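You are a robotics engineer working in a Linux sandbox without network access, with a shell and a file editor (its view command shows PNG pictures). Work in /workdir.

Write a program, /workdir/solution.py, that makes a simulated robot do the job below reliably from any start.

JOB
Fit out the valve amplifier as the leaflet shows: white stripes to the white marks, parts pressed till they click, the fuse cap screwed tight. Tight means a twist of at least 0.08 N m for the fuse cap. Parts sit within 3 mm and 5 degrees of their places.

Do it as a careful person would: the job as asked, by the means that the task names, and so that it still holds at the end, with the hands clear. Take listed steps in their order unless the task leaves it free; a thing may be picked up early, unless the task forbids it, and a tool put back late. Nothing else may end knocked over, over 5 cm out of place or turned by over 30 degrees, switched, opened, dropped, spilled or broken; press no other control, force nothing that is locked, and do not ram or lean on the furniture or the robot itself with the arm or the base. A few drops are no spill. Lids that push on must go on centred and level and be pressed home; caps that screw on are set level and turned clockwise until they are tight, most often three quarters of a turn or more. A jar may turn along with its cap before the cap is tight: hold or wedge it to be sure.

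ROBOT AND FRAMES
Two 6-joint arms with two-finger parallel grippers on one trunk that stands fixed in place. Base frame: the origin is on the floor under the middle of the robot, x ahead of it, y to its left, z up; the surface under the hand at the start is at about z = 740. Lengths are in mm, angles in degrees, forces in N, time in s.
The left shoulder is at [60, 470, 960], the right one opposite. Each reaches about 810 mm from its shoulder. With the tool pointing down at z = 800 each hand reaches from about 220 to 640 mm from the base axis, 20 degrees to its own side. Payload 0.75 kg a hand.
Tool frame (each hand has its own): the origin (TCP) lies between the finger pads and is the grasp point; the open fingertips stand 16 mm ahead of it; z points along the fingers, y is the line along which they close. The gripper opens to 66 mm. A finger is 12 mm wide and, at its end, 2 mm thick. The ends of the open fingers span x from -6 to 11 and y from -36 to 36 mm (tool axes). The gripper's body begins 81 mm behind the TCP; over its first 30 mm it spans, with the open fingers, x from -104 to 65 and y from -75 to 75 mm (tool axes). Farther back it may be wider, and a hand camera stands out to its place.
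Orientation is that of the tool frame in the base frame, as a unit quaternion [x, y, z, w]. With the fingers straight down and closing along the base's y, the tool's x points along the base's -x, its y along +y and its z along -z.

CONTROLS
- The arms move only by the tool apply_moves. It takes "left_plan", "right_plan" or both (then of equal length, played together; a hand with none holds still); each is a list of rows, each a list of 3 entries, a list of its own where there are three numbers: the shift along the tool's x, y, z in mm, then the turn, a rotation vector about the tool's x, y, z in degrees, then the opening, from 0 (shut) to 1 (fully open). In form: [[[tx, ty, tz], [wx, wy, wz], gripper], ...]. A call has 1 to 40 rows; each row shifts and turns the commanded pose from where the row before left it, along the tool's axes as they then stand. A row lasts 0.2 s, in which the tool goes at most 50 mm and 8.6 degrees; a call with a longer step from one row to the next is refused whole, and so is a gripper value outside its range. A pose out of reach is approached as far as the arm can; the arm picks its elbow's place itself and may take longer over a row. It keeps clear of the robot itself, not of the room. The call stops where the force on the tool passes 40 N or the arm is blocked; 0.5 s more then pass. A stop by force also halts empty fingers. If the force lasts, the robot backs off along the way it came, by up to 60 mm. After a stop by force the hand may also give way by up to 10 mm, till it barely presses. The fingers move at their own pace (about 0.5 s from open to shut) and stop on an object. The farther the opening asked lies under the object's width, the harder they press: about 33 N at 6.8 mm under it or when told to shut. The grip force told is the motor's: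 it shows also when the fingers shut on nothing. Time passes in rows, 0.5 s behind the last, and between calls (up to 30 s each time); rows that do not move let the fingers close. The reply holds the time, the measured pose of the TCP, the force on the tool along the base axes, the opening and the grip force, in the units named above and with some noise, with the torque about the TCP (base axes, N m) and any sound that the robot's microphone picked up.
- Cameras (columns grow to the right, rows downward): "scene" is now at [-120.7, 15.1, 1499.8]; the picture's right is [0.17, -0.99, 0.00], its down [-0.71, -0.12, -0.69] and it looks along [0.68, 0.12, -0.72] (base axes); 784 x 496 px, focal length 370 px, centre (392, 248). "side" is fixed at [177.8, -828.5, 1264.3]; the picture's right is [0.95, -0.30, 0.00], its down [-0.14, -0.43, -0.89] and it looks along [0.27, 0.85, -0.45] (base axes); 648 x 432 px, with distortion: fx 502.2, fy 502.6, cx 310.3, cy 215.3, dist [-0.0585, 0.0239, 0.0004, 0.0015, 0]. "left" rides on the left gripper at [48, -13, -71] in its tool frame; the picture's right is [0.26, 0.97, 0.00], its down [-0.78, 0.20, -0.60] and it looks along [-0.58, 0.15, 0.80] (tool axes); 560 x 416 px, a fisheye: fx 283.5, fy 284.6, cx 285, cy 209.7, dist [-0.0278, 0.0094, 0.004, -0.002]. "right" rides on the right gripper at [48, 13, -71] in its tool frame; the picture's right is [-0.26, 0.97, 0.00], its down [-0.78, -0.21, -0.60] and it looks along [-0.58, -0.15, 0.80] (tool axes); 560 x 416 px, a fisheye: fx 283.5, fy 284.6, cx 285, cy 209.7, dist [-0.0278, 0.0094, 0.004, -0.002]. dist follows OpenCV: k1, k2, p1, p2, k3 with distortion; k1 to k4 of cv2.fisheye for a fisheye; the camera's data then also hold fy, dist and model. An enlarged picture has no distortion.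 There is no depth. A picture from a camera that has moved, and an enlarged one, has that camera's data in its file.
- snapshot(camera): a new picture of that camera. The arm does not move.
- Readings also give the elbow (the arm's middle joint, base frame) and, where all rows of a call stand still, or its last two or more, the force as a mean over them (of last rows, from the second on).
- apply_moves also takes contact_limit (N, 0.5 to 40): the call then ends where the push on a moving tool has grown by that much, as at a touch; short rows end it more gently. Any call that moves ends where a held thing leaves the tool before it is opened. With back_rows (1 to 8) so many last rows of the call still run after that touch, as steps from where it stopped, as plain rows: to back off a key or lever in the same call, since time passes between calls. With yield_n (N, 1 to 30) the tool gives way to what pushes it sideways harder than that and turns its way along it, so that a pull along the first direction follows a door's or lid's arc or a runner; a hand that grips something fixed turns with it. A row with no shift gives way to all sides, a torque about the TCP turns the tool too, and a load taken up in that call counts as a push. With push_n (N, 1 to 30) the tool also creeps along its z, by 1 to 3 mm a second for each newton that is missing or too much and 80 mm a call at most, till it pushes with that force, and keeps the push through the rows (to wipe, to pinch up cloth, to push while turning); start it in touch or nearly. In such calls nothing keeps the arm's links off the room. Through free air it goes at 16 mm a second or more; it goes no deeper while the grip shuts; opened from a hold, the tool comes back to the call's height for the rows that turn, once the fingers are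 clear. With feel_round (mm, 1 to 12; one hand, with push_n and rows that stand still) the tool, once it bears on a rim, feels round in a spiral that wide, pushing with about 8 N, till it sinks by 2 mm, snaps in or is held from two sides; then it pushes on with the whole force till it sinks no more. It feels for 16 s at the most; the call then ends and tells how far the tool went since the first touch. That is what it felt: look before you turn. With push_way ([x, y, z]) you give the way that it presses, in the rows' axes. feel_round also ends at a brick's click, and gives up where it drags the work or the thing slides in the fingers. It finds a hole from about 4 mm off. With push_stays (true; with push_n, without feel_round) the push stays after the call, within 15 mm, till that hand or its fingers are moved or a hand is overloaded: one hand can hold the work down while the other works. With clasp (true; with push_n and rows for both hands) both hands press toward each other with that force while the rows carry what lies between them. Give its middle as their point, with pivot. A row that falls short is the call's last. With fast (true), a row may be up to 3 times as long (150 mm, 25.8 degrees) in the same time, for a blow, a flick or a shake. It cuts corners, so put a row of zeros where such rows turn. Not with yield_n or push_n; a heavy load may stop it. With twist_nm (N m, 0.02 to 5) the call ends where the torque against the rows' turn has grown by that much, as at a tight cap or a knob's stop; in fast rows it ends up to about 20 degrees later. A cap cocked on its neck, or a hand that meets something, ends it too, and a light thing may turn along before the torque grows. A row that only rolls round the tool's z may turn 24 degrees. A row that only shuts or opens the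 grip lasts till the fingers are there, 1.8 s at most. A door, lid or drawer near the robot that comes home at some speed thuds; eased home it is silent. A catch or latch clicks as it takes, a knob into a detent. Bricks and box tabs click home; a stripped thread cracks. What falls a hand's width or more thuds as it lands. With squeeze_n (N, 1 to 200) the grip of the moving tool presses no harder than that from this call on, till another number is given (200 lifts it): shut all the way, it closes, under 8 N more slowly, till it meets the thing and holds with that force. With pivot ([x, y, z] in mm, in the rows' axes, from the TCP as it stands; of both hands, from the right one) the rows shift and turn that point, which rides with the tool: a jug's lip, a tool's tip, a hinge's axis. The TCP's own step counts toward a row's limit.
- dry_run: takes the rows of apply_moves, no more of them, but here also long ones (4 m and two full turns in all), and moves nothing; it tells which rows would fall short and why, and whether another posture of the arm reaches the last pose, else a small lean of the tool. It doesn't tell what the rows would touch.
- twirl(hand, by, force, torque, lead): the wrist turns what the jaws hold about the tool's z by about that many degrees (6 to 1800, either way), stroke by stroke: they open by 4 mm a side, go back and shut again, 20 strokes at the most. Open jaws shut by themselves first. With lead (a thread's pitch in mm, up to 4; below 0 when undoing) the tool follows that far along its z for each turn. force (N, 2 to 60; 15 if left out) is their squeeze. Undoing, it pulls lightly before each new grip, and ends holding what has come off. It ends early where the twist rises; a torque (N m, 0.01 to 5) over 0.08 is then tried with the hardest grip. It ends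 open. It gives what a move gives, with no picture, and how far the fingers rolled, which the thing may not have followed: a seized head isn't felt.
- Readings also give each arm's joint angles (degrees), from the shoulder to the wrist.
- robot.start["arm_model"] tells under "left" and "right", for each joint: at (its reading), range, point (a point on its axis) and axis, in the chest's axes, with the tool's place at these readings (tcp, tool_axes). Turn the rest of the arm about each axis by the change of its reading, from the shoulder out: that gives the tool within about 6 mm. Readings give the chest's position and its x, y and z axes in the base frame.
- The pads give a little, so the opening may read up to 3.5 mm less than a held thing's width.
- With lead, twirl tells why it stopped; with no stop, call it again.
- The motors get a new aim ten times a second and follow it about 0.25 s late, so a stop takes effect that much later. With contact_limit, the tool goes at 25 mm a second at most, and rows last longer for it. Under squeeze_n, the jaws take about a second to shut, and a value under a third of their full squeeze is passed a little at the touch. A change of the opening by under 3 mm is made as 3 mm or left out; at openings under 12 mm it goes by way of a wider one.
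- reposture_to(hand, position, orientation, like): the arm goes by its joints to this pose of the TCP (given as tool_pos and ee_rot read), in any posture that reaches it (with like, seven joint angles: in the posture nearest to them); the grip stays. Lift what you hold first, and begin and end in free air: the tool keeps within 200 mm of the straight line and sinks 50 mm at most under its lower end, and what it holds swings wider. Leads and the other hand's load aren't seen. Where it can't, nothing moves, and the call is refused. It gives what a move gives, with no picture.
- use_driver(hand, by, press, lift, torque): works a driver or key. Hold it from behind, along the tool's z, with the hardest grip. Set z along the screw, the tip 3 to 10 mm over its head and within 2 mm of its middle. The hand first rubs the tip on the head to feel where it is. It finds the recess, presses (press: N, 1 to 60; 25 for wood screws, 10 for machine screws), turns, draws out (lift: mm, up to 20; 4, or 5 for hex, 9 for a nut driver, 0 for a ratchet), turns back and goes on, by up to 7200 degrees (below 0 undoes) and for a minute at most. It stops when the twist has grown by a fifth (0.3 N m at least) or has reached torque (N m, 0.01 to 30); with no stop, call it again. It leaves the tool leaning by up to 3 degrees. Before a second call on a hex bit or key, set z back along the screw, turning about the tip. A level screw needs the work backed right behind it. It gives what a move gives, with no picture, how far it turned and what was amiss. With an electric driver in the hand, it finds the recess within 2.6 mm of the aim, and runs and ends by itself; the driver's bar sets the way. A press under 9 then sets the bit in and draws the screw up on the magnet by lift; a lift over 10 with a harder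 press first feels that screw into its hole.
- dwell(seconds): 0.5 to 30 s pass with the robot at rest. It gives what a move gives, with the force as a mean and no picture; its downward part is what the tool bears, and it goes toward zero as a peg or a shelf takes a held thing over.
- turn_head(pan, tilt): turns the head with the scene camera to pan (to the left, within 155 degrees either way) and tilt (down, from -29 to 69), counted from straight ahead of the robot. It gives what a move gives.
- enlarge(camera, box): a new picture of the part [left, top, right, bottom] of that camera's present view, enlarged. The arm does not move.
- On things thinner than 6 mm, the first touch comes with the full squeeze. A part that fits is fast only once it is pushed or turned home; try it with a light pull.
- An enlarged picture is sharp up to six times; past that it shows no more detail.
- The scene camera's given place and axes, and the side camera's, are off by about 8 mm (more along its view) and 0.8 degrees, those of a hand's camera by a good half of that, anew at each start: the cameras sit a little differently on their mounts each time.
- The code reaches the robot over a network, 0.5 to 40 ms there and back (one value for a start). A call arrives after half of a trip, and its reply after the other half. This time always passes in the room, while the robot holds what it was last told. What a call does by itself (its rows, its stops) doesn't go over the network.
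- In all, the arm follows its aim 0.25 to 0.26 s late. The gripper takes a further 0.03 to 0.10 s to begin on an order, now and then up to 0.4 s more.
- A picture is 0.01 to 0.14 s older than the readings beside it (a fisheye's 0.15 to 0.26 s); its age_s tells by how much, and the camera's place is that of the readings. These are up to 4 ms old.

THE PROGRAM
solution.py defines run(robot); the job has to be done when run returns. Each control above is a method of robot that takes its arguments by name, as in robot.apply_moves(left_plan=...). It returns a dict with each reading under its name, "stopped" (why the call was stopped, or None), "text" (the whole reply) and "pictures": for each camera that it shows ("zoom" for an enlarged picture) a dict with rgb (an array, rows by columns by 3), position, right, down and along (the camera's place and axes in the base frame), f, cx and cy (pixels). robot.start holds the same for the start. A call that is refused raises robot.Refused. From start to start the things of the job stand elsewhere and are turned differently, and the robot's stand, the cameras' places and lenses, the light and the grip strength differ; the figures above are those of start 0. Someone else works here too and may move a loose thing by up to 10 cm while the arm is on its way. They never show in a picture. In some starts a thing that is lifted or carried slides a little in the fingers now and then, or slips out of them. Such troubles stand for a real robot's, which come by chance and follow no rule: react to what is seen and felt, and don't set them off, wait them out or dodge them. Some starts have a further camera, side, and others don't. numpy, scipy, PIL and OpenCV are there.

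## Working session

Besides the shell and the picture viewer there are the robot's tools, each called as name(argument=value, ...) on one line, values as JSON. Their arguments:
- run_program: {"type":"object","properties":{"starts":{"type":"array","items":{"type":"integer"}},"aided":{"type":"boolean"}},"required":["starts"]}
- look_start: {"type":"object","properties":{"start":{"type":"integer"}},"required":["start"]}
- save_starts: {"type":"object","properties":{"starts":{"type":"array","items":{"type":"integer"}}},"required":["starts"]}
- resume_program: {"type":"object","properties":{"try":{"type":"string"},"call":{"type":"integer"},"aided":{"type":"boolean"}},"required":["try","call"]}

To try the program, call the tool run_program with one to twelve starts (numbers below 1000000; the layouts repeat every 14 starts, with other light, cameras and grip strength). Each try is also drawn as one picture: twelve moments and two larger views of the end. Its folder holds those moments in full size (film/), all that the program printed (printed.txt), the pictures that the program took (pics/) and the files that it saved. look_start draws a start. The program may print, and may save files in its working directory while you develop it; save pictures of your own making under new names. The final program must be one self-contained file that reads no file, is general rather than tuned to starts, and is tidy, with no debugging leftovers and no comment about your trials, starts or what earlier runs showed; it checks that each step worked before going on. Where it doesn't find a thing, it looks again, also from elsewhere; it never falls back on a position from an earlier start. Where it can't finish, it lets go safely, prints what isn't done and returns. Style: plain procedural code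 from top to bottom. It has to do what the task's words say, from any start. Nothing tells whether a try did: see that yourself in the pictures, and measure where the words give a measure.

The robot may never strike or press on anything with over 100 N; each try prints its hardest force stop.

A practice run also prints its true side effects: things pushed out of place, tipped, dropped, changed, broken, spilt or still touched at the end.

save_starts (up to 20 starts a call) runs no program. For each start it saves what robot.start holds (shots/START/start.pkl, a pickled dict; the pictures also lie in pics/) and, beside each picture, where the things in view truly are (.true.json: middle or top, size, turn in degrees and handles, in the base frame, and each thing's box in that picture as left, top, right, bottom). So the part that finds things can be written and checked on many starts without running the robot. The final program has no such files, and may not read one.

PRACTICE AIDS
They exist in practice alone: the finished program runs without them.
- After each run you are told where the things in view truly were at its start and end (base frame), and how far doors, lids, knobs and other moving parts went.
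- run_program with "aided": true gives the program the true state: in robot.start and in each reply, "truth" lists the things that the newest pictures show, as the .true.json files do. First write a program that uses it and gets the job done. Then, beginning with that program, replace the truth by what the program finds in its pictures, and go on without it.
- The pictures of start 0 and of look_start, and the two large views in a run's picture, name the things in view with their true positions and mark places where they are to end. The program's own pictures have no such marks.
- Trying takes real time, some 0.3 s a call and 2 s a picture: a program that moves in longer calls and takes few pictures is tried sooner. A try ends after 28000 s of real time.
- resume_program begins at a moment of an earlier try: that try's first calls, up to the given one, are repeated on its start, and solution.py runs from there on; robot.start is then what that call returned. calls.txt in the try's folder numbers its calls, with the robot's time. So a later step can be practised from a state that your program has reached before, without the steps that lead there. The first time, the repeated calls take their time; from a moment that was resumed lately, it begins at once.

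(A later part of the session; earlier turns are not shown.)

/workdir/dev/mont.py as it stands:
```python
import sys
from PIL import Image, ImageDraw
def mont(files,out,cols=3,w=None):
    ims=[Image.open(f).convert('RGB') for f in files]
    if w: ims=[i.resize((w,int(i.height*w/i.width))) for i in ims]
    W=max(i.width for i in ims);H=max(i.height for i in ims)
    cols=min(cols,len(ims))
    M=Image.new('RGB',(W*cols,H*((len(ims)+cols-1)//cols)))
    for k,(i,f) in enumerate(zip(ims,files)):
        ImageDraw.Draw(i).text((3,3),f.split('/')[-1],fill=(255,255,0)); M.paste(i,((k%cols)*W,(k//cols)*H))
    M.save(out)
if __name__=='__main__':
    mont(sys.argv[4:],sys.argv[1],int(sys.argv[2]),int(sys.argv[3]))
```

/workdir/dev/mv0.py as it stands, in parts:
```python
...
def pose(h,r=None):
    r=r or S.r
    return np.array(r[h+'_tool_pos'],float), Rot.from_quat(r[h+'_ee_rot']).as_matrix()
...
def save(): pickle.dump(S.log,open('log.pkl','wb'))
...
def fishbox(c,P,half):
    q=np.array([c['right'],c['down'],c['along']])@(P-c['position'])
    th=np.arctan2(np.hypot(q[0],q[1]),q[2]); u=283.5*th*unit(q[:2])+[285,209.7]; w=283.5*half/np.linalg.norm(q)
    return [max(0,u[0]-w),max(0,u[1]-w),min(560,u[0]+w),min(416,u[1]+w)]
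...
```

run_program(starts=[9], aided=true)

```text
start 9: the program ran to its end; ended at 36 s after 41 calls; force stops 0; side effects: none; picture: runs/006_start9/film.png
truly, at the start (base frame, mm): amplifier chassis middle [549.0, 43.0, 789.0], turned 170.0 degrees; fuse middle [556.0, -175.0, 764.0], turned -87.0 degrees; transformer cover middle [530.0, -337.0, 776.0], turned -34.0 degrees; large valve middle [708.0, 431.0, 773.0], turned 63.0 degrees; large valve middle [574.0, 292.0, 767.0], turned 95.0 degrees; brown-based valve middle [556.0, 357.0, 763.0], turned 75.0 degrees; small valve middle [530.0, 437.0, 758.0], turned -121.0 degrees; small valve middle [599.0, 392.0, 758.0], turned -173.0 degrees; valve screen middle [290.0, 249.0, 758.0], turned 94.0 degrees; valve screen middle [297.0, 428.0, 758.0], turned 105.0 degrees; capacitor middle [660.0, -164.0, 763.0], turned -96.0 degrees; capacitor middle [708.0, -350.0, 763.0], turned -173.0 degrees; grey knob middle [463.0, -144.0, 757.0], turned 161.0 degrees; black knob middle [470.0, -248.0, 757.0], turned 76.0 degrees; grey knob middle [357.0, -284.0, 749.0], turned 59.0 degrees; fuse cap middle [576.0, -215.0, 760.0], turned -150.0 degrees
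truly, at the end (base frame, mm): amplifier chassis middle [549.0, 43.0, 789.0], turned 170.0 degrees; fuse middle [556.0, -175.0, 764.0], turned -87.0 degrees; transformer cover middle [530.0, -337.0, 776.0], turned -34.0 degrees; large valve middle [708.0, 431.0, 773.0], turned 63.0 degrees; large valve middle [574.0, 292.0, 767.0], turned 95.0 degrees; brown-based valve middle [556.0, 357.0, 763.0], turned 75.0 degrees; small valve middle [530.0, 437.0, 758.0], turned -121.0 degrees; small valve middle [599.0, 392.0, 758.0], turned -173.0 degrees; valve screen middle [290.0, 249.0, 758.0], turned 94.0 degrees; valve screen middle [297.0, 428.0, 758.0], turned 105.0 degrees; capacitor middle [660.0, -164.0, 763.0], turned -96.0 degrees; capacitor middle [708.0, -350.0, 763.0], turned -173.0 degrees; grey knob middle [463.0, -144.0, 757.0], turned 161.0 degrees; black knob middle [470.0, -248.0, 757.0], turned 76.0 degrees; grey knob middle [357.0, -284.0, 749.0], turned 59.0 degrees; fuse cap middle [576.0, -215.0, 760.0], turned -150.0 degrees
  0.5  -0.21 -0.49] F [7.3, 0.9, 2.8] w 65.9 t 2.6 None
left go [578.33 290.54 870.2 ] err [-1.43 -1.24  0.8 ] dq [ 0.1  -0.09  0.11  0.1   0.28  0.  ] F [-11.7, 4.3, 1.0] w 65.9 t 4.9 None
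left go [562.83 355.48 856.47] err [ -1.43   0.52 -12.07] dq [-0.03  1.69 -0.77  0.2   0.68 -0.1 ] F [14.1, -2.8, -2.5] w 65.9 t 6.2 None
left go [539.4  436.38 841.74] err [-1.5  -0.38 -9.54] dq [-0.01  1.47 -0.6   0.2   0.63 -0.09] F [11.5, -0.4, -1.8] w 65.9 t 7.8 None
left go [608.33 390.69 841.74] err [-0.63 -0.69  0.56] dq [-0.03 -0.4   0.6   0.3  -0.39 -0.1 ] F [-13.6, 2.9, 0.0] w 65.9 t 9.3 None
left go [677.05 432.9  871.54] err [ -4.15  -0.4  -17.34] dq [-0.04  1.67 -0.22  0.3   0.75 -0.2 ] F [10.4, -0.9, -2.8] w 65.9 t 10.8 None
left go [496.92 439.36 845.67] err [-1.12  0.04 -4.37] dq [-0.11  0.72 -0.46  0.89  0.84 -0.69] F [9.2, 0.7, -4.0] w 65.9 t 12.7 None
left go [536.71 304.95 862.46] err [-2.61 -0.15  0.74] dq [ 0.1  -0.37  0.44  0.2   0.24 -0.19] F [-8.0, 2.1, 0.8] w 65.9 t 14.4 None
left go [306.28 426.4  841.74] err [ 2.02 -1.4  -0.04] dq [ 0.06  0.09 -0.17  0.3  -0.41 -0.29] F [6.8, -2.2, -4.9] w 65.9 t 16.8 None
left go [296.82 242.5  841.74] err [-0.42  1.7   1.16] dq [-0.05 -0.41  0.26 -0.3   0.05  0.31] F [-4.4, 4.0, 0.5] w 65.9 t 18.7 None
left go [490.45 383.09 985.85] err [-1.05  1.71  1.65] dq [-0.21 -0.25  0.11  0.    0.24 -0.5 ] F [-8.9, 1.8, -3.2] w 65.9 t 21.0 None
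left go [ 330.  420. 1050.] err [ 4.  -0.7 -0.7] dq [-0.09  0.52 -0.41  0.1  -0.51 -0.69] F [6.3, -0.1, 1.8] w 65.9 t 22.6 None
right go [ 367.07 -277.75  823.  ] err [-2.97 -0.45  1.7 ] dq [-0.15 -0.64  0.59  0.7   0.05 -0.39] F [-6.2, -3.6, 2.3] w 65.9 t 24.9 None
right go [ 480.44 -242.4   831.  ] err [-2.74  1.8   0.4 ] dq [ 0.07 -0.39  0.59  0.8  -0.3  -0.59] F [-9.2, -4.4, 0.8] w 65.9 t 26.4 None
right go [ 532.94 -188.76  843.87] err [-1.44 -0.64 -9.07] dq [-0.24  1.08 -0.28  1.2   0.3  -0.89] F [7.5, 4.9, -2.3] w 65.9 t 28.1 None
right go [ 564.75 -220.61  847.32] err [-2.35  0.71  0.78] dq [-0.09 -0.37  0.53  0.8  -0.06 -0.49] F [-10.6, -5.8, -0.3] w 65.9 t 29.5 None
right go [ 624.85 -181.96  858.46] err [-2.85 -1.94 -0.26] dq [-0.32 -0.33  0.46  1.    0.57 -0.3 ] F [-11.4, -6.3, 1.8] w 65.9 t 30.8 None
right go [ 509.25 -342.9   896.74] err [ 0.15  0.8  -8.24] dq [-0.3   1.19 -0.34  1.1  -0.05 -1.  ] F [10.6, 2.5, -2.3] w 65.9 t 32.9 None
right go [ 330. -420. 1050.] err [ 2.6  0.3 -2.5] dq [-0.79  0.52 -0.01  1.   -0.51 -0.99] F [7.2, 0.7, 2.1] w 65.9 t 34.8 None
```

```bash
cd /workdir/runs/006_start9/pics; Z=$(ls *zoom.png); set -- $Z; python3 /workdir/dev/mont.py /workdir/view/a.png 3 0 $1 $2 $3 $4 $5 $6 $7 $8 ${10};  python3 /workdir/dev/mont.py /workdir/view/b.png 3 420 ${11} ${12} ${13} ${14} ${15} ${16};  python3 /workdir/dev/mont.py /workdir/view/c.png 2 0 ${17} ${18} ${19} ${20}
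```

```text
(no output)
```

View /workdir/view/a.png

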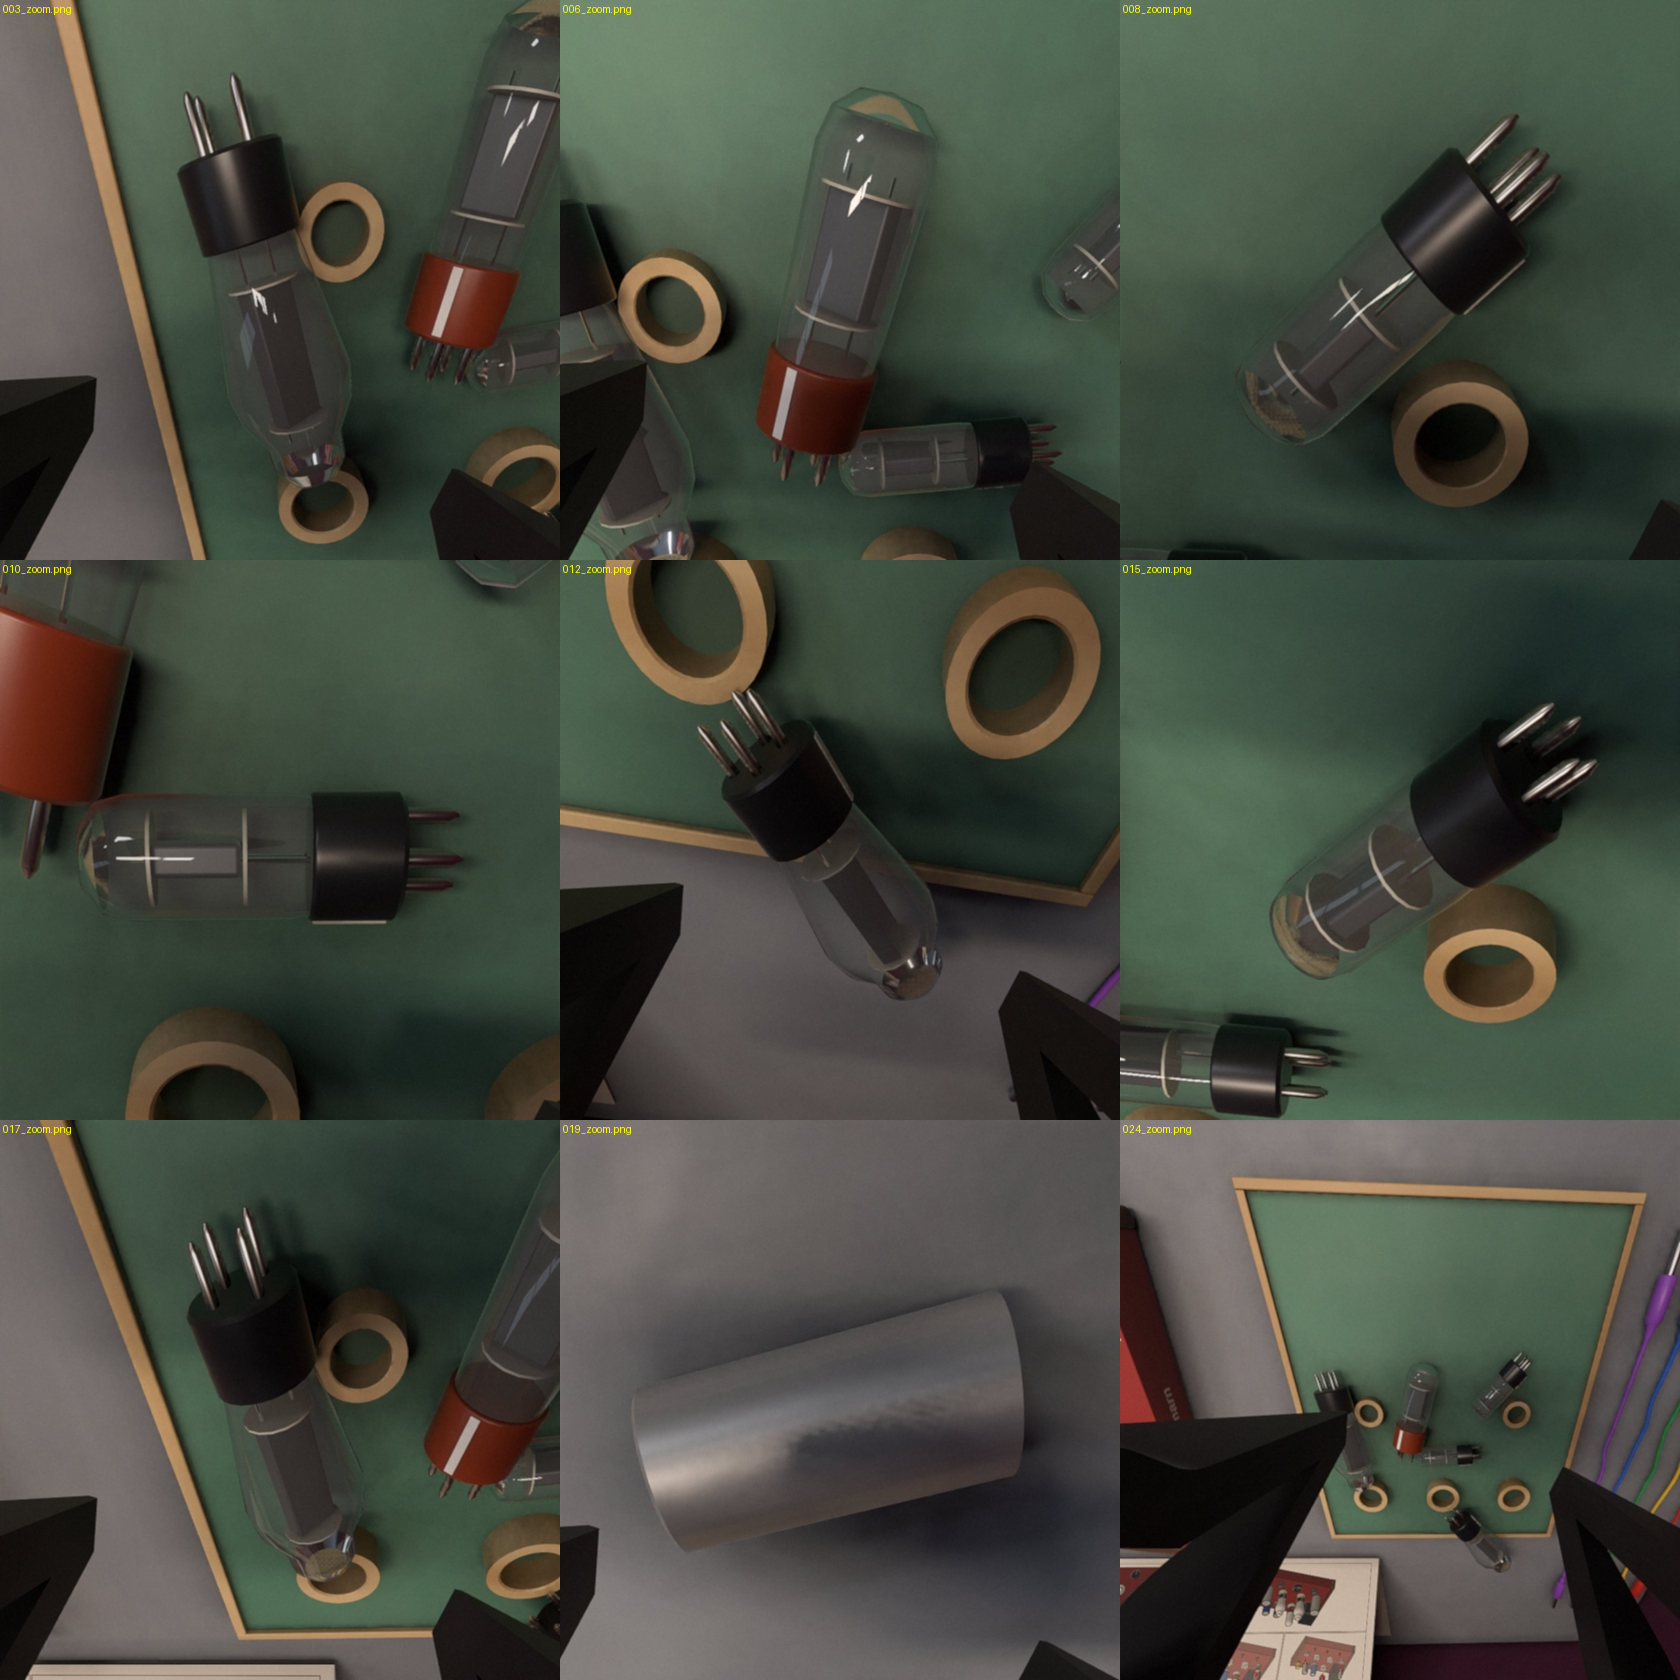

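View /workdir/view/b.png

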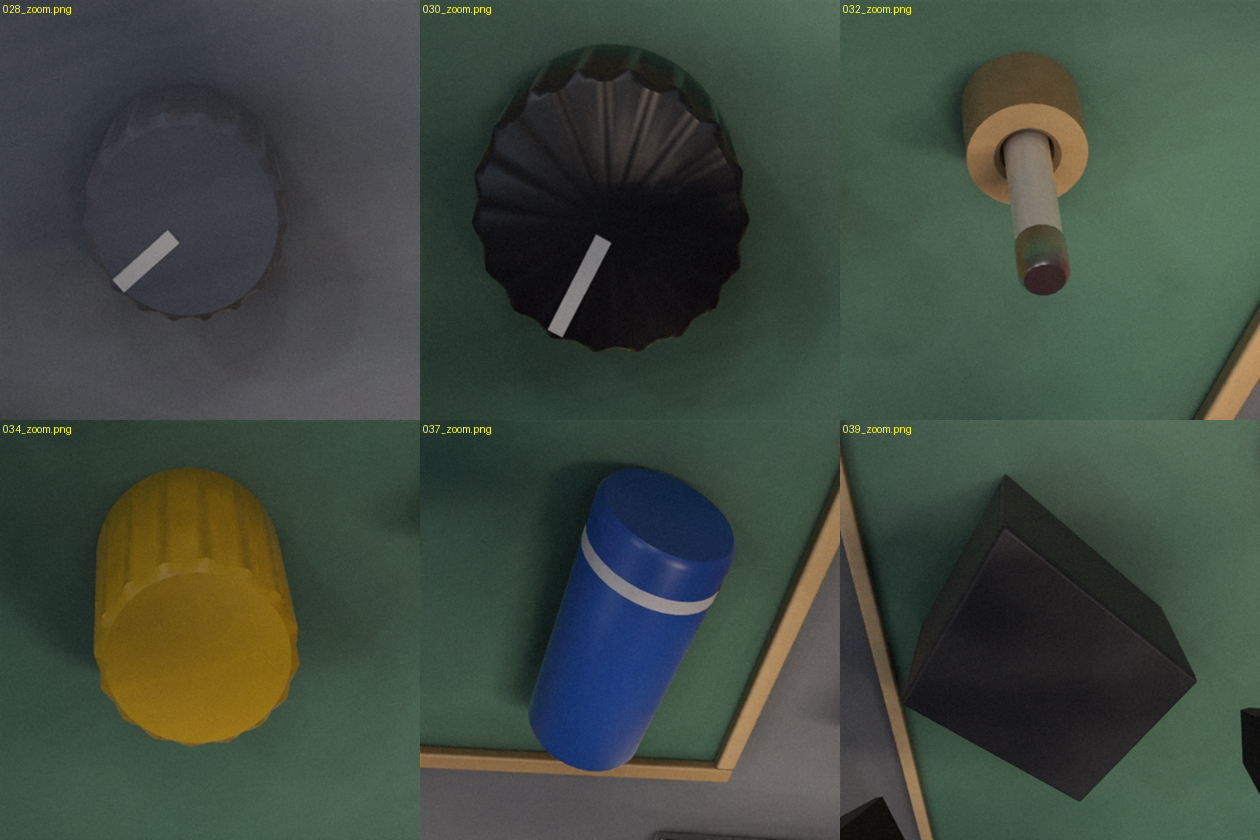

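View /workdir/view/c.png

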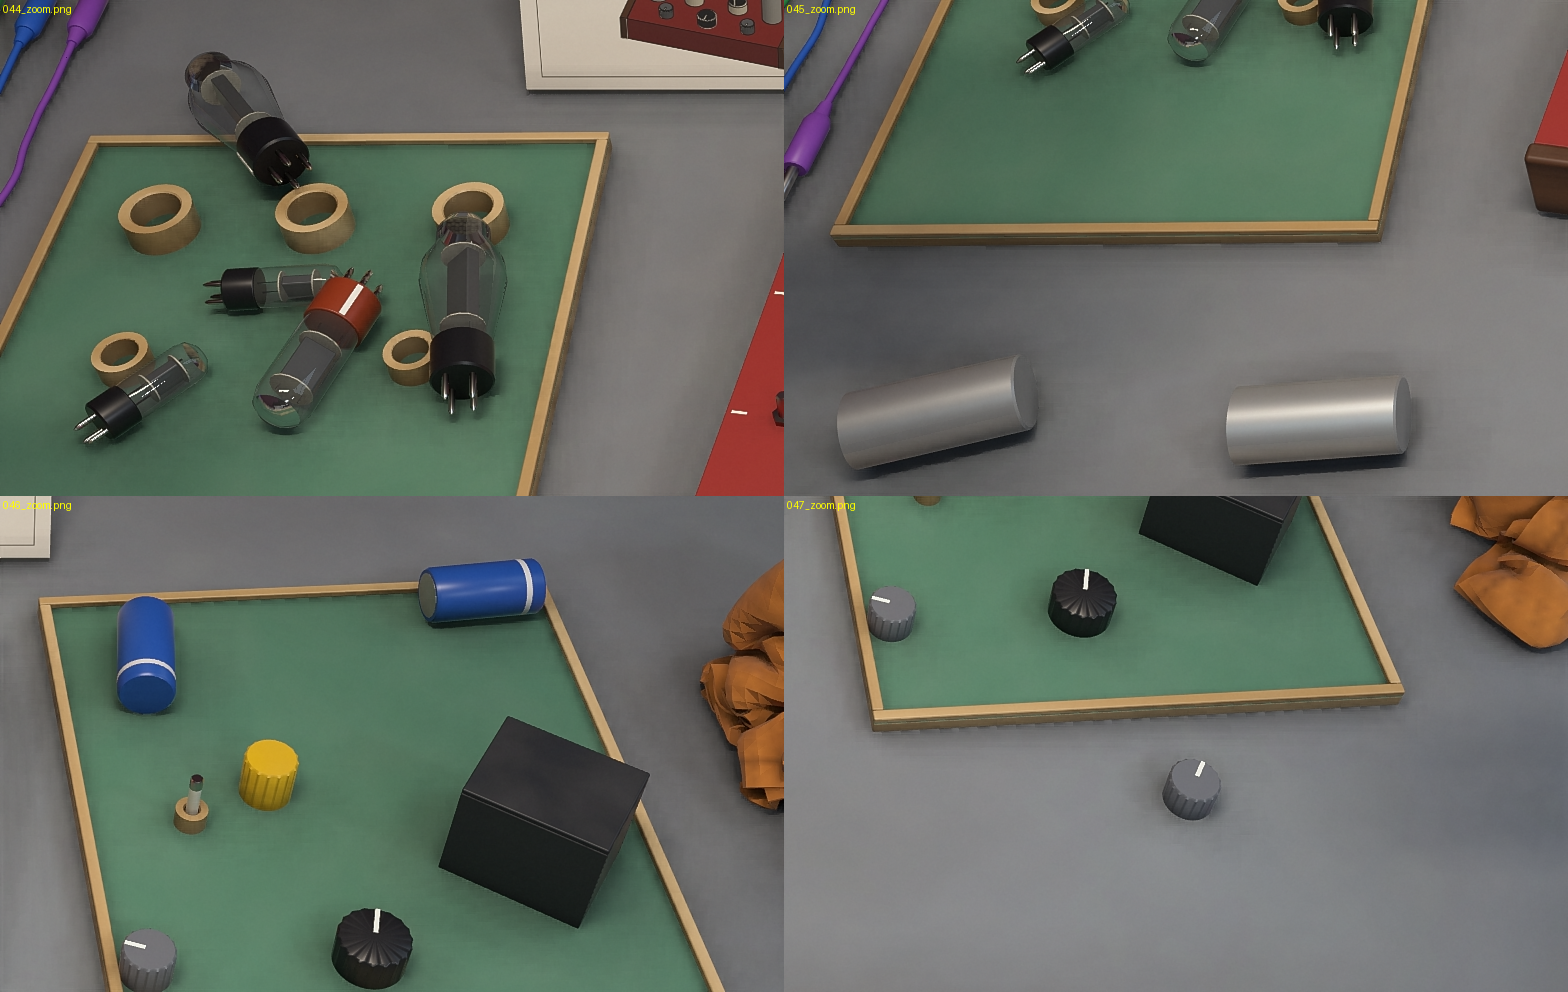

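```bash
cd /workdir; mkdir -p src; cat > src/10_geo.py <<'EOF'
"""Fit out the valve amplifier with two arms, as its leaflet shows."""
import itertools
from types import SimpleNamespace as Record

import cv2
import numpy as np
from scipy.linalg import expm
from scipy.spatial import ConvexHull
from scipy.spatial.transform import Rotation

# ---------------------------------------------------------------------------------------------
# Poses (4 x 4 matrices; millimetres and degrees) and convex solids
# ---------------------------------------------------------------------------------------------
X, Y, Z = np.eye(3)
norm = np.linalg.norm


def unit(v):
    v = np.asarray(v, float)
    return v / np.maximum(norm(v, axis=-1, keepdims=True), 1e-9)


def wrap(a):
    return (a + 180) % 360 - 180


def sin(a):
    return np.sin(np.radians(a))


def cos(a):
    return np.cos(np.radians(a))


def atan2(y, x):
    return np.degrees(np.arctan2(y, x))


def angle(a, b):
    return np.degrees(np.arccos(np.clip(unit(a) @ unit(b), -1, 1)))


def shift(x=0., y=0., z=0.):
    return np.array([[1., 0, 0, x], [0, 1, 0, y], [0, 0, 1, z], [0, 0, 0, 1]])


def rx(a):
    c, s = cos(a), sin(a)
    return np.array([[1, 0, 0, 0], [0, c, -s, 0], [0, s, c, 0], [0, 0, 0, 1.]])


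def ry(a):
    c, s = cos(a), sin(a)
    return np.array([[c, 0, s, 0], [0, 1, 0, 0], [-s, 0, c, 0], [0, 0, 0, 1.]])


def rz(a):
    c, s = cos(a), sin(a)
    return np.array([[c, -s, 0, 0], [s, c, 0, 0], [0, 0, 1, 0], [0, 0, 0, 1.]])


def frame(position, axes=np.eye(3)):
    T = np.eye(4)
    T[:3, :3], T[:3, 3] = axes, position
    return T


def along(position, z, x_hint):
    """The pose with this z axis whose x axis is nearest to the hint."""
    y = unit(np.cross(z, x_hint))
    return frame(position, np.column_stack([np.cross(y, unit(z)), y, unit(z)]))


def inv(T):
    return frame(-T[:3, :3].T @ T[:3, 3], T[:3, :3].T)


def carry(T, points):
    return np.asarray(points, float) @ T[:3, :3].T + T[:3, 3]


def turn_of(T):
    return np.degrees(Rotation.from_matrix(T[:3, :3]).as_rotvec())


def turned(rotation_vector, position=(0, 0, 0)):
    return frame(position, Rotation.from_rotvec(np.radians(rotation_vector)).as_matrix())


def heading(v):
    return atan2(v[1], v[0])


def between(A, B, share):
    T = A @ turned(turn_of(inv(A) @ B) * share)
    T[:3, 3] = A[:3, 3] + share * (B[:3, 3] - A[:3, 3])
    return T


def screw(twist):
    v, w = twist[:3], twist[3:]
    return expm(np.array([[0, -w[2], w[1], v[0]], [w[2], 0, -w[0], v[1]], [-w[1], w[0], 0, v[2]], [0, 0, 0, 0]]))


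def freedom(T, slide, swing):
    """Twists (rows) that shift along and turn about the axes of T by so much each."""
    rows = [np.r_[T[:3, i] * s, 0, 0, 0] for i, s in enumerate(slide) if s]
    spins = [T[:3, i] * np.radians(s) for i, s in enumerate(swing) if s]
    return np.array(rows + [np.r_[np.cross(T[:3, 3], w), w] for w in spins]).reshape(-1, 6)


def ring_points(radius, z, count=16, centre=(0, 0)):
    a = np.arange(count) * 360 / count
    return np.column_stack([centre[0] + radius * cos(a), centre[1] + radius * sin(a), np.full(count, float(z))])


def hull(points):
    """A convex solid: its corners and its faces' planes (rows n, d with n . x + d <= 0 inside)."""
    points = np.asarray(points, float)
    planes = np.unique(np.round(ConvexHull(points).equations, 5), axis=0)
    middle = (points.min(0) + points.max(0)) / 2
    return Record(points=points, planes=planes, middle=middle, reach=norm(points - middle, axis=1).max())


def block(xs, ys, zs):
    return hull(list(itertools.product(xs, ys, zs)))


def drum(radius, z0, z1, centre=(0, 0), top_radius=None):
    return hull(np.vstack([ring_points(radius, z0, 16, centre), ring_points(top_radius or radius, z1, 16, centre)]))


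def placed(T, solids):
    back = inv(T)
    return [Record(points=carry(T, s.points), planes=s.planes @ back, middle=carry(T, s.middle), reach=s.reach)
            for s in solids]


def depth_outside(solid, points):
    return (points @ solid.planes[:, :3].T + solid.planes[:, 3]).max(1)


def hidden(points, eye, solids, grow=-0.4):
    """Which of the points the solids (grown by so much) hide from the eye."""
    covered = np.zeros(len(points), bool)
    for solid in solids:
        at_point = points @ solid.planes[:, :3].T + solid.planes[:, 3] - grow
        at_eye = solid.planes[:, :3] @ eye + solid.planes[:, 3] - grow
        slope = at_eye - at_point
        cross = -at_point / np.where(np.abs(slope) < 1e-9, 1e-9, slope)
        enter = np.where(slope < 0, cross, 0).max(1)
        leave = np.where(slope >= 0, cross, 1).min(1)
        covered |= np.maximum(enter, 0) < np.minimum(leave, 1)
    return covered

EOF
cat > src/20_fit.py <<'EOF'

# ---------------------------------------------------------------------------------------------
# Fitting outline models to pictures
# An outline is an array of rows: point (3), tangent (3), a vector towards the brighter side (3;
# zero where either side may be brighter) and a weight.
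# ---------------------------------------------------------------------------------------------
def view_of(picture, camera):
    """A picture without distortion, made ready for fitting; camera is its pose."""
    rgb = cv2.GaussianBlur(np.asarray(picture["rgb"], np.float32), (0, 0), 0.9)
    light = np.log(rgb + 20)
    slopes = [cv2.Sobel(light, cv2.CV_32F, dx, 1 - dx, scale=1 / 8) for dx in (1, 0)]
    grain = np.percentile(np.abs(slopes[0]), 40)
    return Record(rgb=rgb, slopes=slopes, camera=camera, f=picture["f"], size=np.array(rgb.shape[1::-1]),
                  centre=np.array([picture["cx"], picture["cy"]]) - 0.5, faint=0.012 + 4 * grain,
                  maps={}, covers=[])


def project(view, points):
    q = carry(inv(view.camera), points)
    return view.f * q[..., :2] / np.maximum(q[..., 2:], 1) + view.centre


def sight(view, pixel):
    pixel = np.asarray(pixel, float)
    flat = (pixel - view.centre) / view.f
    return unit(np.concatenate([flat, np.ones(flat.shape[:-1] + (1,))], -1)) @ view.camera[:3, :3].T


def on_level(view, pixel, z):
    ray = sight(view, pixel)
    return view.camera[:3, 3] + ray * ((z - view.camera[2, 3]) / ray[..., 2:])


def inside(view, pixels, border=3):
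    return ((pixels >= border) & (pixels < view.size - border)).all(-1)


def sample(image, pixels):
    pixels = np.asarray(pixels, np.float32)
    grid = pixels.reshape(len(pixels), -1, 2)
    values = cv2.remap(image, grid, None, cv2.INTER_LINEAR, borderMode=cv2.BORDER_REPLICATE)
    return values.reshape(pixels.shape[:-1] + image.shape[2:])


def line_edge(a, b, bright=(0, 0, 0), weight=1., step=3.):
    a, b = np.asarray(a, float), np.asarray(b, float)
    count = max(1, round(norm(b - a) / step))
    rows = np.tile(np.r_[a, unit(b - a), bright, weight], (count, 1))
    rows[:, :3] += np.outer((np.arange(count) + 0.5) / count, b - a)
    return rows


def round_edge(centre, radius, outside=0, upward=0, weight=1., step=3.):
    """A level circle; outside and upward (1, 0 or -1) tell which side of it is brighter."""
    count = max(8, round(2 * np.pi * radius / step))
    out = ring_points(1, 0, count)
    return np.column_stack([centre + radius * out, np.cross(Z, out), outside * out + upward * Z,
                            np.full(count, weight)])


def flank_edges(eye, centre, low, high, outside=0, weight=1., step=3.):
    """The two outlines of an upright cone's flank between low and high, each (radius, z)."""
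    (r0, z0), (r1, z1) = low, high
    to_eye = eye - [centre[0], centre[1], z0]
    share = (r0 + to_eye[2] * (r1 - r0) / (z1 - z0)) / max(norm(to_eye[:2]), 1e-6)
    if abs(share) >= 0.98:
        return np.zeros((0, 10))
    rows = []
    for side in (-1, 1):
        a = heading(to_eye) + side * np.degrees(np.arccos(share))
        out = np.array([cos(a), sin(a), 0])
        rows.append(line_edge(np.r_[centre[:2], z0] + r0 * out, np.r_[centre[:2], z1] + r1 * out,
                              outside * out, weight, step))
    return np.vstack(rows)


def trace(view, outline, T, twists):
    """The outline's visible points in the picture, with their normals and how the twists move them."""
    eye = view.camera[:3, 3]
    rows = outline(carry(inv(T), eye))
    points = carry(T, rows[:, :3])
    pixels = project(view, points)
    seen = inside(view, pixels) & ((points - eye) @ view.camera[:3, 2] > 15)
    seen[seen] = ~hidden(points[seen], eye, view.covers, 0.8)
    rows, points, pixels = rows[seen], points[seen], pixels[seen]
    tangent = project(view, points + 0.1 * rows[:, 3:6] @ T[:3, :3].T) - pixels
    normal = unit(tangent) @ [[0, 1], [-1, 0]]
    side = ((project(view, points + 0.1 * rows[:, 6:9] @ T[:3, :3].T) - pixels) * normal).sum(1)
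    signed = np.abs(side) > 1e-3
    normal[signed & (side < 0)] *= -1
    moved = points + 0.01 * (twists[:, None, :3] + np.cross(twists[:, None, 3:], points))
    flow = (project(view, moved) - pixels) / 0.01
    squeezed = norm(tangent, axis=1) * norm(points - eye, axis=1) / (0.1 * view.f)
    return Record(pixels=pixels, normal=normal, signed=signed, flow=flow, rows=rows,
                  weight=rows[:, 9] * np.clip(squeezed, 0.1, 1))


def edge_strength(view, across, lengthwise, signed):
    """0 to 1: how clearly the colour steps across an edge, given the slopes across and along it."""
    step = np.where(signed, 1.4 * across @ np.float32([0.25, 0.55, 0.2]), norm(across, axis=-1) / 1.6)
    step = np.maximum(step - 0.6 * norm(lengthwise, axis=-1), 0)
    return step, step ** 2 / (step ** 2 + view.faint ** 2)


def edge_maps(view, cell):
    """Edge strength in cells of so many pixels, for 12 signed and 6 unsigned directions."""
    if cell not in view.maps:
        if "fine" not in view.maps:
            gx, gy = view.slopes
            luminance = np.float32([0.25, 0.55, 0.2]) * 1.4
            view.maps["fine"] = fine = [None] * 18
            for k in range(6):
                c, s = np.float32(cos(30 * k)), np.float32(sin(30 * k))
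                across, lengthwise = gx * c + gy * s, gy * c - gx * s
                spoil = 0.45 * np.sqrt(cv2.transform(lengthwise ** 2, np.ones((1, 3))))
                step = cv2.transform(across, luminance[None])
                colour = np.sqrt(cv2.transform(across ** 2, np.ones((1, 3)))) / 1.6
                for index, value in ((k, step), (k + 6, -step), (k + 12, colour)):
                    value = np.maximum(value - spoil, 0) ** 2
                    fine[index] = value / (value + np.float32(view.faint ** 2))
        maps = []
        for fine in view.maps["fine"]:
            near = cv2.dilate(cv2.blur(fine, (2, 2)), np.ones((cell + 1, cell + 1), np.uint8))
            near = cv2.blur(near, (cell + 1, cell + 1))[cell // 2::cell, cell // 2::cell]
            maps.append(np.pad(near - 0.6 * cv2.blur(near, (9, 9)), 1))
        view.maps[cell] = np.array(maps)
    return view.maps[cell]


def rough_scores(view, traced, offsets, cell):
    """How well the traced outline lies on edges for each row of offsets (amounts of its twists)."""
    maps = edge_maps(view, cell)
    direction = np.round(atan2(traced.normal[:, 1], traced.normal[:, 0]) / 30).astype(int)
    layer = np.where(traced.signed, direction % 12, 12 + direction % 6)
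    pixels = traced.pixels + np.tensordot(offsets, traced.flow, 1)
    cells = np.clip((pixels / cell + 1).astype(int), 0, np.array(maps.shape[:0:-1]) - 1)
    return maps[layer, cells[..., 1], cells[..., 0]] @ traced.weight


def rough_guesses(views, outline, T, twists, count):
    """The likeliest poses on a grid over the twists' range, as amounts of the twists."""
    traces = [trace(view, outline, T, twists) for view in views]
    flow = np.concatenate([t.flow.reshape(len(twists), -1) for t in traces], 1)
    if flow.shape[1] < 20:
        return [np.zeros(len(twists))]
    modes, spans, _ = np.linalg.svd(flow / np.sqrt(flow.shape[1] / 2), full_matrices=False)
    for cell in (3, 4, 6, 8, 12, 16, 24):
        steps = np.floor(2.6 * spans / cell + 0.3).astype(int)
        if np.prod(2. * steps + 1) < 20000:
            break
    grid = np.array(list(itertools.product(*[np.arange(-n, n + 1) for n in steps])))
    offsets = grid * cell / np.maximum(spans, 1e-6) @ modes.T
    near = norm(offsets, axis=1) < 3.2
    grid, offsets = grid[near], offsets[near]
    total = sum(t.weight.sum() for t in traces)
    score = sum(rough_scores(v, t, offsets, cell) for v, t in zip(views, traces)) / total
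    score -= 0.004 * (offsets ** 2).sum(1)
    guesses = []
    for _ in range(count):
        best = score.argmax()
        if score[best] > -9:
            guesses.append((offsets[best], cell))
        score[np.abs(grid - grid[best]).max(1) <= 1] = -10
    return guesses


def edge_candidates(view, traced, reach):
    """For each point, the offsets along its normal of the four clearest edges, and their strengths."""
    n = traced.normal[:, None, None]
    t = n @ [[0, 1], [-1, 0]]
    offsets = np.arange(-reach - 1, reach + 2.)
    pixels = traced.pixels[:, None, None] + offsets[:, None, None] * n + np.array([-1.5, 0, 1.5])[:, None] * t
    gx, gy = (sample(slope, pixels).mean(2) for slope in view.slopes)
    step, strength = edge_strength(view, gx * n[..., 0] + gy * n[..., 1], gx * t[..., 0] + gy * t[..., 1],
                                   traced.signed[:, None])
    left, middle, right = step[:, :-2], step[:, 1:-1], step[:, 2:]
    peak = np.where((middle > left) & (middle >= right), strength[:, 1:-1], 0)
    exact = offsets[1:-1] + np.clip(0.5 * (right - left) / np.maximum(2 * middle - left - right, 1e-9), -0.5, 0.5)
    order = np.argsort(-peak * (1 - 0.3 * np.abs(exact) / reach), axis=1)[:, :4]
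    return np.take_along_axis(exact, order, 1), np.take_along_axis(peak, order, 1)


def settle(views, outline, T0, twists, amounts, blur, sharp):
    """Pull the outline onto the nearest edges, ever more narrowly."""
    found = Record(pose=screw(amounts @ twists) @ T0, score=0., support=0., amounts=amounts,
                   spread=np.eye(len(twists)))
    for width in [w for w in (8, 5, 3, 2) if sharp < w <= blur] + [sharp, sharp]:
        traces = [(v, trace(v, outline, found.pose, twists)) for v in views]
        traces = [(v, t) for v, t in traces if len(t.weight)]
        if sum(len(t.weight) for _, t in traces) < 8:
            return found
        candidates = [edge_candidates(v, t, int(2.5 * width + 2)) for v, t in traces]
        offset, strength = (np.vstack([c[i] for c in candidates]) for i in (0, 1))
        slope = np.vstack([np.einsum("kni,ni->nk", t.flow, t.normal) for _, t in traces])
        weight = np.concatenate([t.weight for _, t in traces])
        change = np.zeros(len(twists))
        for _ in range(4):
            belief = strength * np.exp(-0.5 * ((offset - (slope @ change)[:, None]) / width) ** 2)
            share = belief / (belief.sum(1, keepdims=True) + 0.15) * weight[:, None] / (3 * width ** 2)
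            information = (slope.T * share.sum(1)) @ slope + np.eye(len(twists))
            change = np.linalg.solve(information, slope.T @ (share * offset).sum(1) - found.amounts)
        amounts = found.amounts + change
        support = belief.max(1) @ weight
        found = Record(pose=screw(amounts @ twists) @ T0, score=support / weight.sum(), support=support,
                       amounts=amounts, spread=np.linalg.inv(information))
    return found


def fit(views, outline, T, twists, tries=3, sharp=1.2):
    """The pose near T, within the twists' range, at which the outline best matches the pictures."""
    starts = [(np.zeros(len(twists)), 3)]
    if tries:
        starts += [g for g in rough_guesses(views, outline, T, twists, tries) if isinstance(g, tuple)]
    results = [settle(views, outline, T, twists, amounts, max(cell, 3), sharp) for amounts, cell in starts]
    return max(results, key=lambda r: r.support * (1 - 0.006 * r.amounts @ r.amounts))

EOF
cat > dev/dv.py <<'EOF'
import json, pickle, glob, os, time, sys
from PIL import Image
np.set_printoptions(precision=2, suppress=True, linewidth=200)
def cam_of(j): 
    C=np.array([j['right'],j['down'],j['along']]).T; u,_,vt=np.linalg.svd(C); return frame(j['position'],u@vt)
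def load(path):
    j=json.load(open(path.replace('.png','.json'))); j['rgb']=np.array(Image.open(path).convert('RGB'))
    v=view_of(j,cam_of(j)); v.raw=j['rgb']; v.name=path; return v
def draw(view,items,scale=1,label=None):
    im=np.ascontiguousarray(getattr(view,'raw',view.rgb.astype(np.uint8)).copy())
    if scale!=1: im=cv2.resize(im,None,fx=scale,fy=scale,interpolation=cv2.INTER_CUBIC)
    for outline,T,col in items:
        t=trace(view,outline,T,np.zeros((1,6)))
        for p in (t.pixels+0.5)*scale-0.5: cv2.circle(im,(int(p[0]*16),int(p[1]*16)),int(14),col,-1,cv2.LINE_AA,4)
    if label: cv2.putText(im,label,(4,14),0,0.45,(255,255,0),1,cv2.LINE_AA)
    return im
def sheet(ims,out,cols=3,w=None):
    if w: ims=[cv2.resize(i,(w,int(i.shape[0]*w/i.shape[1])),interpolation=cv2.INTER_AREA) for i in ims]
    H=max(i.shape[0] for i in ims);W=max(i.shape[1] for i in ims);cols=min(cols,len(ims))
    M=np.zeros((H*((len(ims)+cols-1)//cols),W*cols,3),np.uint8)
    for k,i in enumerate(ims): M[(k//cols)*H:(k//cols)*H+i.shape[0],(k%cols)*W:(k%cols)*W+i.shape[1]]=i
    Image.fromarray(M).save(out)
def d6(T): return np.r_[T[:3,3],turn_of(T)]
EOF
cat > /tmp/ba1.py <<'EOF'
for f in ('src/10_geo.py','src/20_fit.py','dev/dv.py'): exec(open(f).read())
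from scipy.optimize import least_squares
par=dict(sx=105.5,sy=-17.6,sz=13,sr=14.5,sp=6.,lx=40.3,ly=-11,lz=15,lr=17.5,lp=8.,bx=-30.3,by=62.5,bz=15.5,br=17,bp=8,hr=2.5,
 r1=25,r2=73,ry=64,rz=11.5,ri=16,ro=18.5,fx=118,fy=64,fz=19,fr=9,kx=75.3,ky=-69,kz=15,my=-91,ml=4.5,mw=1.1,ms=-39,mlg=-33,mb=39.7,ml2=4,W=140,D=98,DB=98,
 h1a=0,h1b=0,h2a=0,h2b=0,h3a=0,h3b=0,h4a=0,h4b=0)
def model(p):
    p=Record(**p); E=[]; 
    def circ(c,r,o,n):
        out=ring_points(1,0,n); E.append(np.column_stack([np.array(c)+r*out,np.cross(Z,out),o*out,np.ones(n)]))
    def line(a,b,br,n):
        a,b=np.array(a,float),np.array(b,float); rows=np.tile(np.r_[a,unit(b-a),br,1],(n,1)); rows[:,:3]+=np.outer((np.arange(n)+.5)/n,b-a); E.append(rows)
    sol=[]
    for x,y,z,r,pr in ((-p.sx,p.sy,p.sz,p.sr,p.sp),(p.sx,p.sy,p.sz,p.sr,p.sp),(-p.lx,p.ly,p.lz,p.lr,p.lp),(p.lx,p.ly,p.lz,p.lr,p.lp),(p.bx,p.by,p.bz,p.br,p.bp)):
        circ((x,y,z),r,-1,40); sol.append((r,z,(x,y)))
        for a,da,db in ((-90,p.h1a,p.h1b),(0,p.h2a,p.h2b),(180,p.h3a,p.h3b)):
            circ((x+pr*(cos(a)+da*.1),y+pr*(sin(a)+db*.1),z),p.hr,1,12)
    for x in (p.r1,p.r2):
        circ((x,p.ry,p.rz),p.ro,0,30); circ((x,p.ry,p.rz),p.ri,0,30)
    circ((p.fx,p.fy,p.fz),p.fr,0,20)
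    for x,y,l in ((-p.kx,p.my,p.ml),(0,p.my,p.ml),(p.kx,p.my,p.ml),(-p.sx,p.ms,p.ml2),(p.sx,p.ms,p.ml2),(-p.lx,p.mlg,p.ml2),(p.lx,p.mlg,p.ml2),(p.bx,p.mb,p.ml2)):
        line((x-p.mw,y-l*.8,0),(x-p.mw,y+l*.8,0),X,5); line((x+p.mw,y-l*.8,0),(x+p.mw,y+l*.8,0),-X,5)
        line((x-.4,y-l,0),(x+.4,y-l,0),Y,2); line((x-.4,y+l,0),(x+.4,y+l,0),-Y,2)
    line((-135,-p.D,0),(135,-p.D,0),(0,0,0),30); line((-60,p.DB,0),(135,p.DB,0),(0,0,0),30)
    return np.vstack(E),sol
sets=[('runs/004_start12/pics/%s_zoom.png'%n,shift(545,50,782)@rz(-89)) for n in ('004','008','012','022','025','030','037')]
sets+=[('runs/003_start0/pics/011_zoom.png',shift(620,65,782)@rz(91)),('runs/002_start0/pics/006_zoom.png',shift(620,65,782)@rz(91))]
sets+=[('runs/005_start6/pics/017_zoom.png',shift(550,60,782)@rz(-90))]
views=[load(s[0]) for s in sets]; poses=[s[1] for s in sets]
def outline_for(par):
    rows,sol=model(par); solids=[drum(r,0,z,c) for r,z,c in sol]+[block((-135,-80),(30,95),(0,50))]
    return lambda eye: rows[~hidden(rows[:,:3],eye,solids)], rows, solids
o,rows,solids=outline_for(par)
for i,v in enumerate(views):
    t=time.time()
    tw=freedom(v.camera,(6,6,6),(1.5,1.5,1.5)) if v.size[0]==560 else freedom(v.camera,(6,6,12),(.6,.6,.6))
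    r=fit([v],o,poses[i],tw,tries=4,sharp=2); poses[i]=r.pose; print(v.name,r.score,r.support,r.amounts,time.time()-t)
keys=list(par)
for it,width in enumerate((4,4,3,2,1.5,1,1)):
    o,rows,solids=outline_for(par); obs=[]
    for v,T in zip(views,poses):
        eye=carry(inv(T),v.camera[:3,3]); vis=np.where(~hidden(rows[:,:3],eye,solids))[0]
        rr=rows[vis].copy(); rr[:,9]=vis+1
        t=trace(v,lambda e:rr,T,np.zeros((1,6))); idx=t.rows[:,9].astype(int)-1
        off,st=edge_candidates(v,t,int(2.5*width+2)); b=st*np.exp(-.5*(off/width)**2); k=b.argmax(1); a=np.arange(len(k))
        ok=b[a,k]>.15
        obs.append((idx[ok],(t.pixels+t.normal*off[a,k][:,None])[ok],t.normal[ok],st[a,k][ok]))
    x0=np.r_[[par[k] for k in keys],np.zeros(6*len(views))]
    def res(x):
        R,_=model(dict(zip(keys,x))); out=[]
        for i,(v,T,(idx,px,n,w)) in enumerate(zip(views,poses,obs)):
            d=x[len(keys)+6*i:][:6]; out.append(((project(v,carry(T@turned(d[3:],d[:3]),R[idx,:3]))-px)*n).sum(1)*w)
        P=dict(zip(keys,x))
        out.append([(P['kx']-75)*100,(P['D']-P['DB'])*100,P['h1a']*10,P['h1b']*10]); out.append((x-x0)*.05)
        return np.concatenate(out)
    r=least_squares(res,x0,loss='soft_l1',f_scale=.5,max_nfev=8)
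    par=dict(zip(keys,r.x)); poses=[T@turned(r.x[len(keys)+6*i:][3:6],r.x[len(keys)+6*i:][:3]) for i,T in enumerate(poses)]
    print(it,np.median(np.abs(r.fun)))
print({k:round(float(v),2) for k,v in par.items()})
o,rows,solids=outline_for(par)
for v,T,s in zip(views,poses,sets): print(v.name, d6(s[1]@inv(T)@v.camera@inv(frame(v.camera[:3,3],v.camera[:3,:3])))[3:], (s[1]@inv(T)@v.camera)[:3,3]-v.camera[:3,3])
pickle.dump((sets,poses,par),open('/tmp/ba1.pkl','wb'))
sheet([draw(views[i],[(o,poses[i],(0,255,0))]) for i in (0,1,2,3,4,7)],'view/a.png')
EOF
python3 /tmp/ba1.py
```

```text
runs/004_start12/pics/004_zoom.png 0.6784393378068724 362.9712792508708 [-0.77 -0.15  0.71 -0.57 -1.27  0.15] 0.35097432136535645
runs/004_start12/pics/008_zoom.png 0.6563008048144969 280.81070837334295 [-0.9  -1.11  0.78 -0.63 -1.2  -0.38] 0.2161707878112793
runs/004_start12/pics/012_zoom.png 0.6651177163649117 360.0142497459116 [-1.19 -1.   -0.97 -0.31 -1.29 -0.09] 0.21035361289978027
runs/004_start12/pics/022_zoom.png 0.6158080797002784 367.5263890918819 [-0.1  -1.05 -0.65  0.89 -0.51  0.39] 0.2171323299407959
runs/004_start12/pics/025_zoom.png 0.6882907585699745 227.80826175640598 [-0.63 -1.79 -0.51  0.66 -1.16  0.9 ] 0.20519590377807617
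runs/004_start12/pics/030_zoom.png 0.5141279271707859 267.1062257144346 [-0.43 -1.53 -2.07  1.11 -1.09  0.26] 0.3013620376586914
runs/004_start12/pics/037_zoom.png 0.8235512884495616 499.8386830558292 [-0.1  -1.04  0.64 -0.12  0.58 -0.56] 0.30115675926208496
runs/003_start0/pics/011_zoom.png 0.19801579179020623 69.38027377684031 [ 0.45  1.22  2.16 -1.68  1.22 -1.15] 0.15826773643493652
runs/002_start0/pics/006_zoom.png 0.7079072995821216 371.37658510717444 [ 0.22 -2.25  0.94 -1.99  0.38 -1.2 ] 0.569206714630127
runs/005_start6/pics/017_zoom.png 0.8647059125405477 453.79260965774284 [ 0.1  -1.37  1.6   0.71  0.63  0.43] 0.19595074653625488
0 0.28915028610007626
1 0.2524437262145418
2 0.23388229336664706
3 0.22813232163782962
4 0.22506541717192238
5 0.22347249398451222
6 0.2196934074747729
{'sx': 105.45, 'sy': -17.5, 'sz': 12.69, 'sr': 14.08, 'sp': 4.8, 'lx': 40.14, 'ly': -11.45, 'lz': 16.88, 'lr': 17.1, 'lp': 6.88, 'bx': -30.11, 'by': 60.76, 'bz': 16.72, 'br': 17.15, 'bp': 6.86, 'hr': 1.92, 'r1': 25.05, 'r2': 73.25, 'ry': 62.86, 'rz': 11.96, 'ri': 16.09, 'ro': 18.93, 'fx': 118.48, 'fy': 62.99, 'fz': 19.78, 'fr': 8.87, 'kx': 75.04, 'ky': -69.0, 'kz': 15.0, 'my': -91.27, 'ml': 3.72, 'mw': 1.29, 'ms': -39.48, 'mlg': -33.54, 'mb': 38.52, 'ml2': 3.77, 'W': 140.0, 'D': 97.85, 'DB': 97.85, 'h1a': -0.08, 'h1b': 0.94, 'h2a': 1.55, 'h2b': 0.45, 'h3a': -1.79, 'h3b': 0.42, 'h4a': 0.0, 'h4b': 0.0}
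runs/004_start12/pics/004_zoom.png [1.54 0.73 1.32] [0.45 4.8  4.31]
runs/004_start12/pics/008_zoom.png [1.85 1.05 0.86] [4.01 5.12 9.43]
runs/004_start12/pics/012_zoom.png [1.23 0.18 1.17] [11.63  3.29  1.22]
runs/004_start12/pics/022_zoom.png [ 1.01 -0.74  0.99] [7.64 2.36 3.63]
runs/004_start12/pics/025_zoom.png [ 0.25 -0.43  1.81] [ 5.46  5.75 11.47]
runs/004_start12/pics/030_zoom.png [ 1.54 -1.31  1.5 ] [11.58 10.64  1.14]
runs/004_start12/pics/037_zoom.png [0.51 0.27 0.01] [-4.94 -1.25  3.47]
runs/003_start0/pics/011_zoom.png [-0.81  2.9  -2.6 ] [-9.9  -6.76  9.25]
runs/002_start0/pics/006_zoom.png [ 0.35 -1.12 -0.33] [-16.71   4.19  -1.78]
runs/005_start6/pics/017_zoom.png [0.08 0.88 0.28] [-12.89   8.8   11.99]
```

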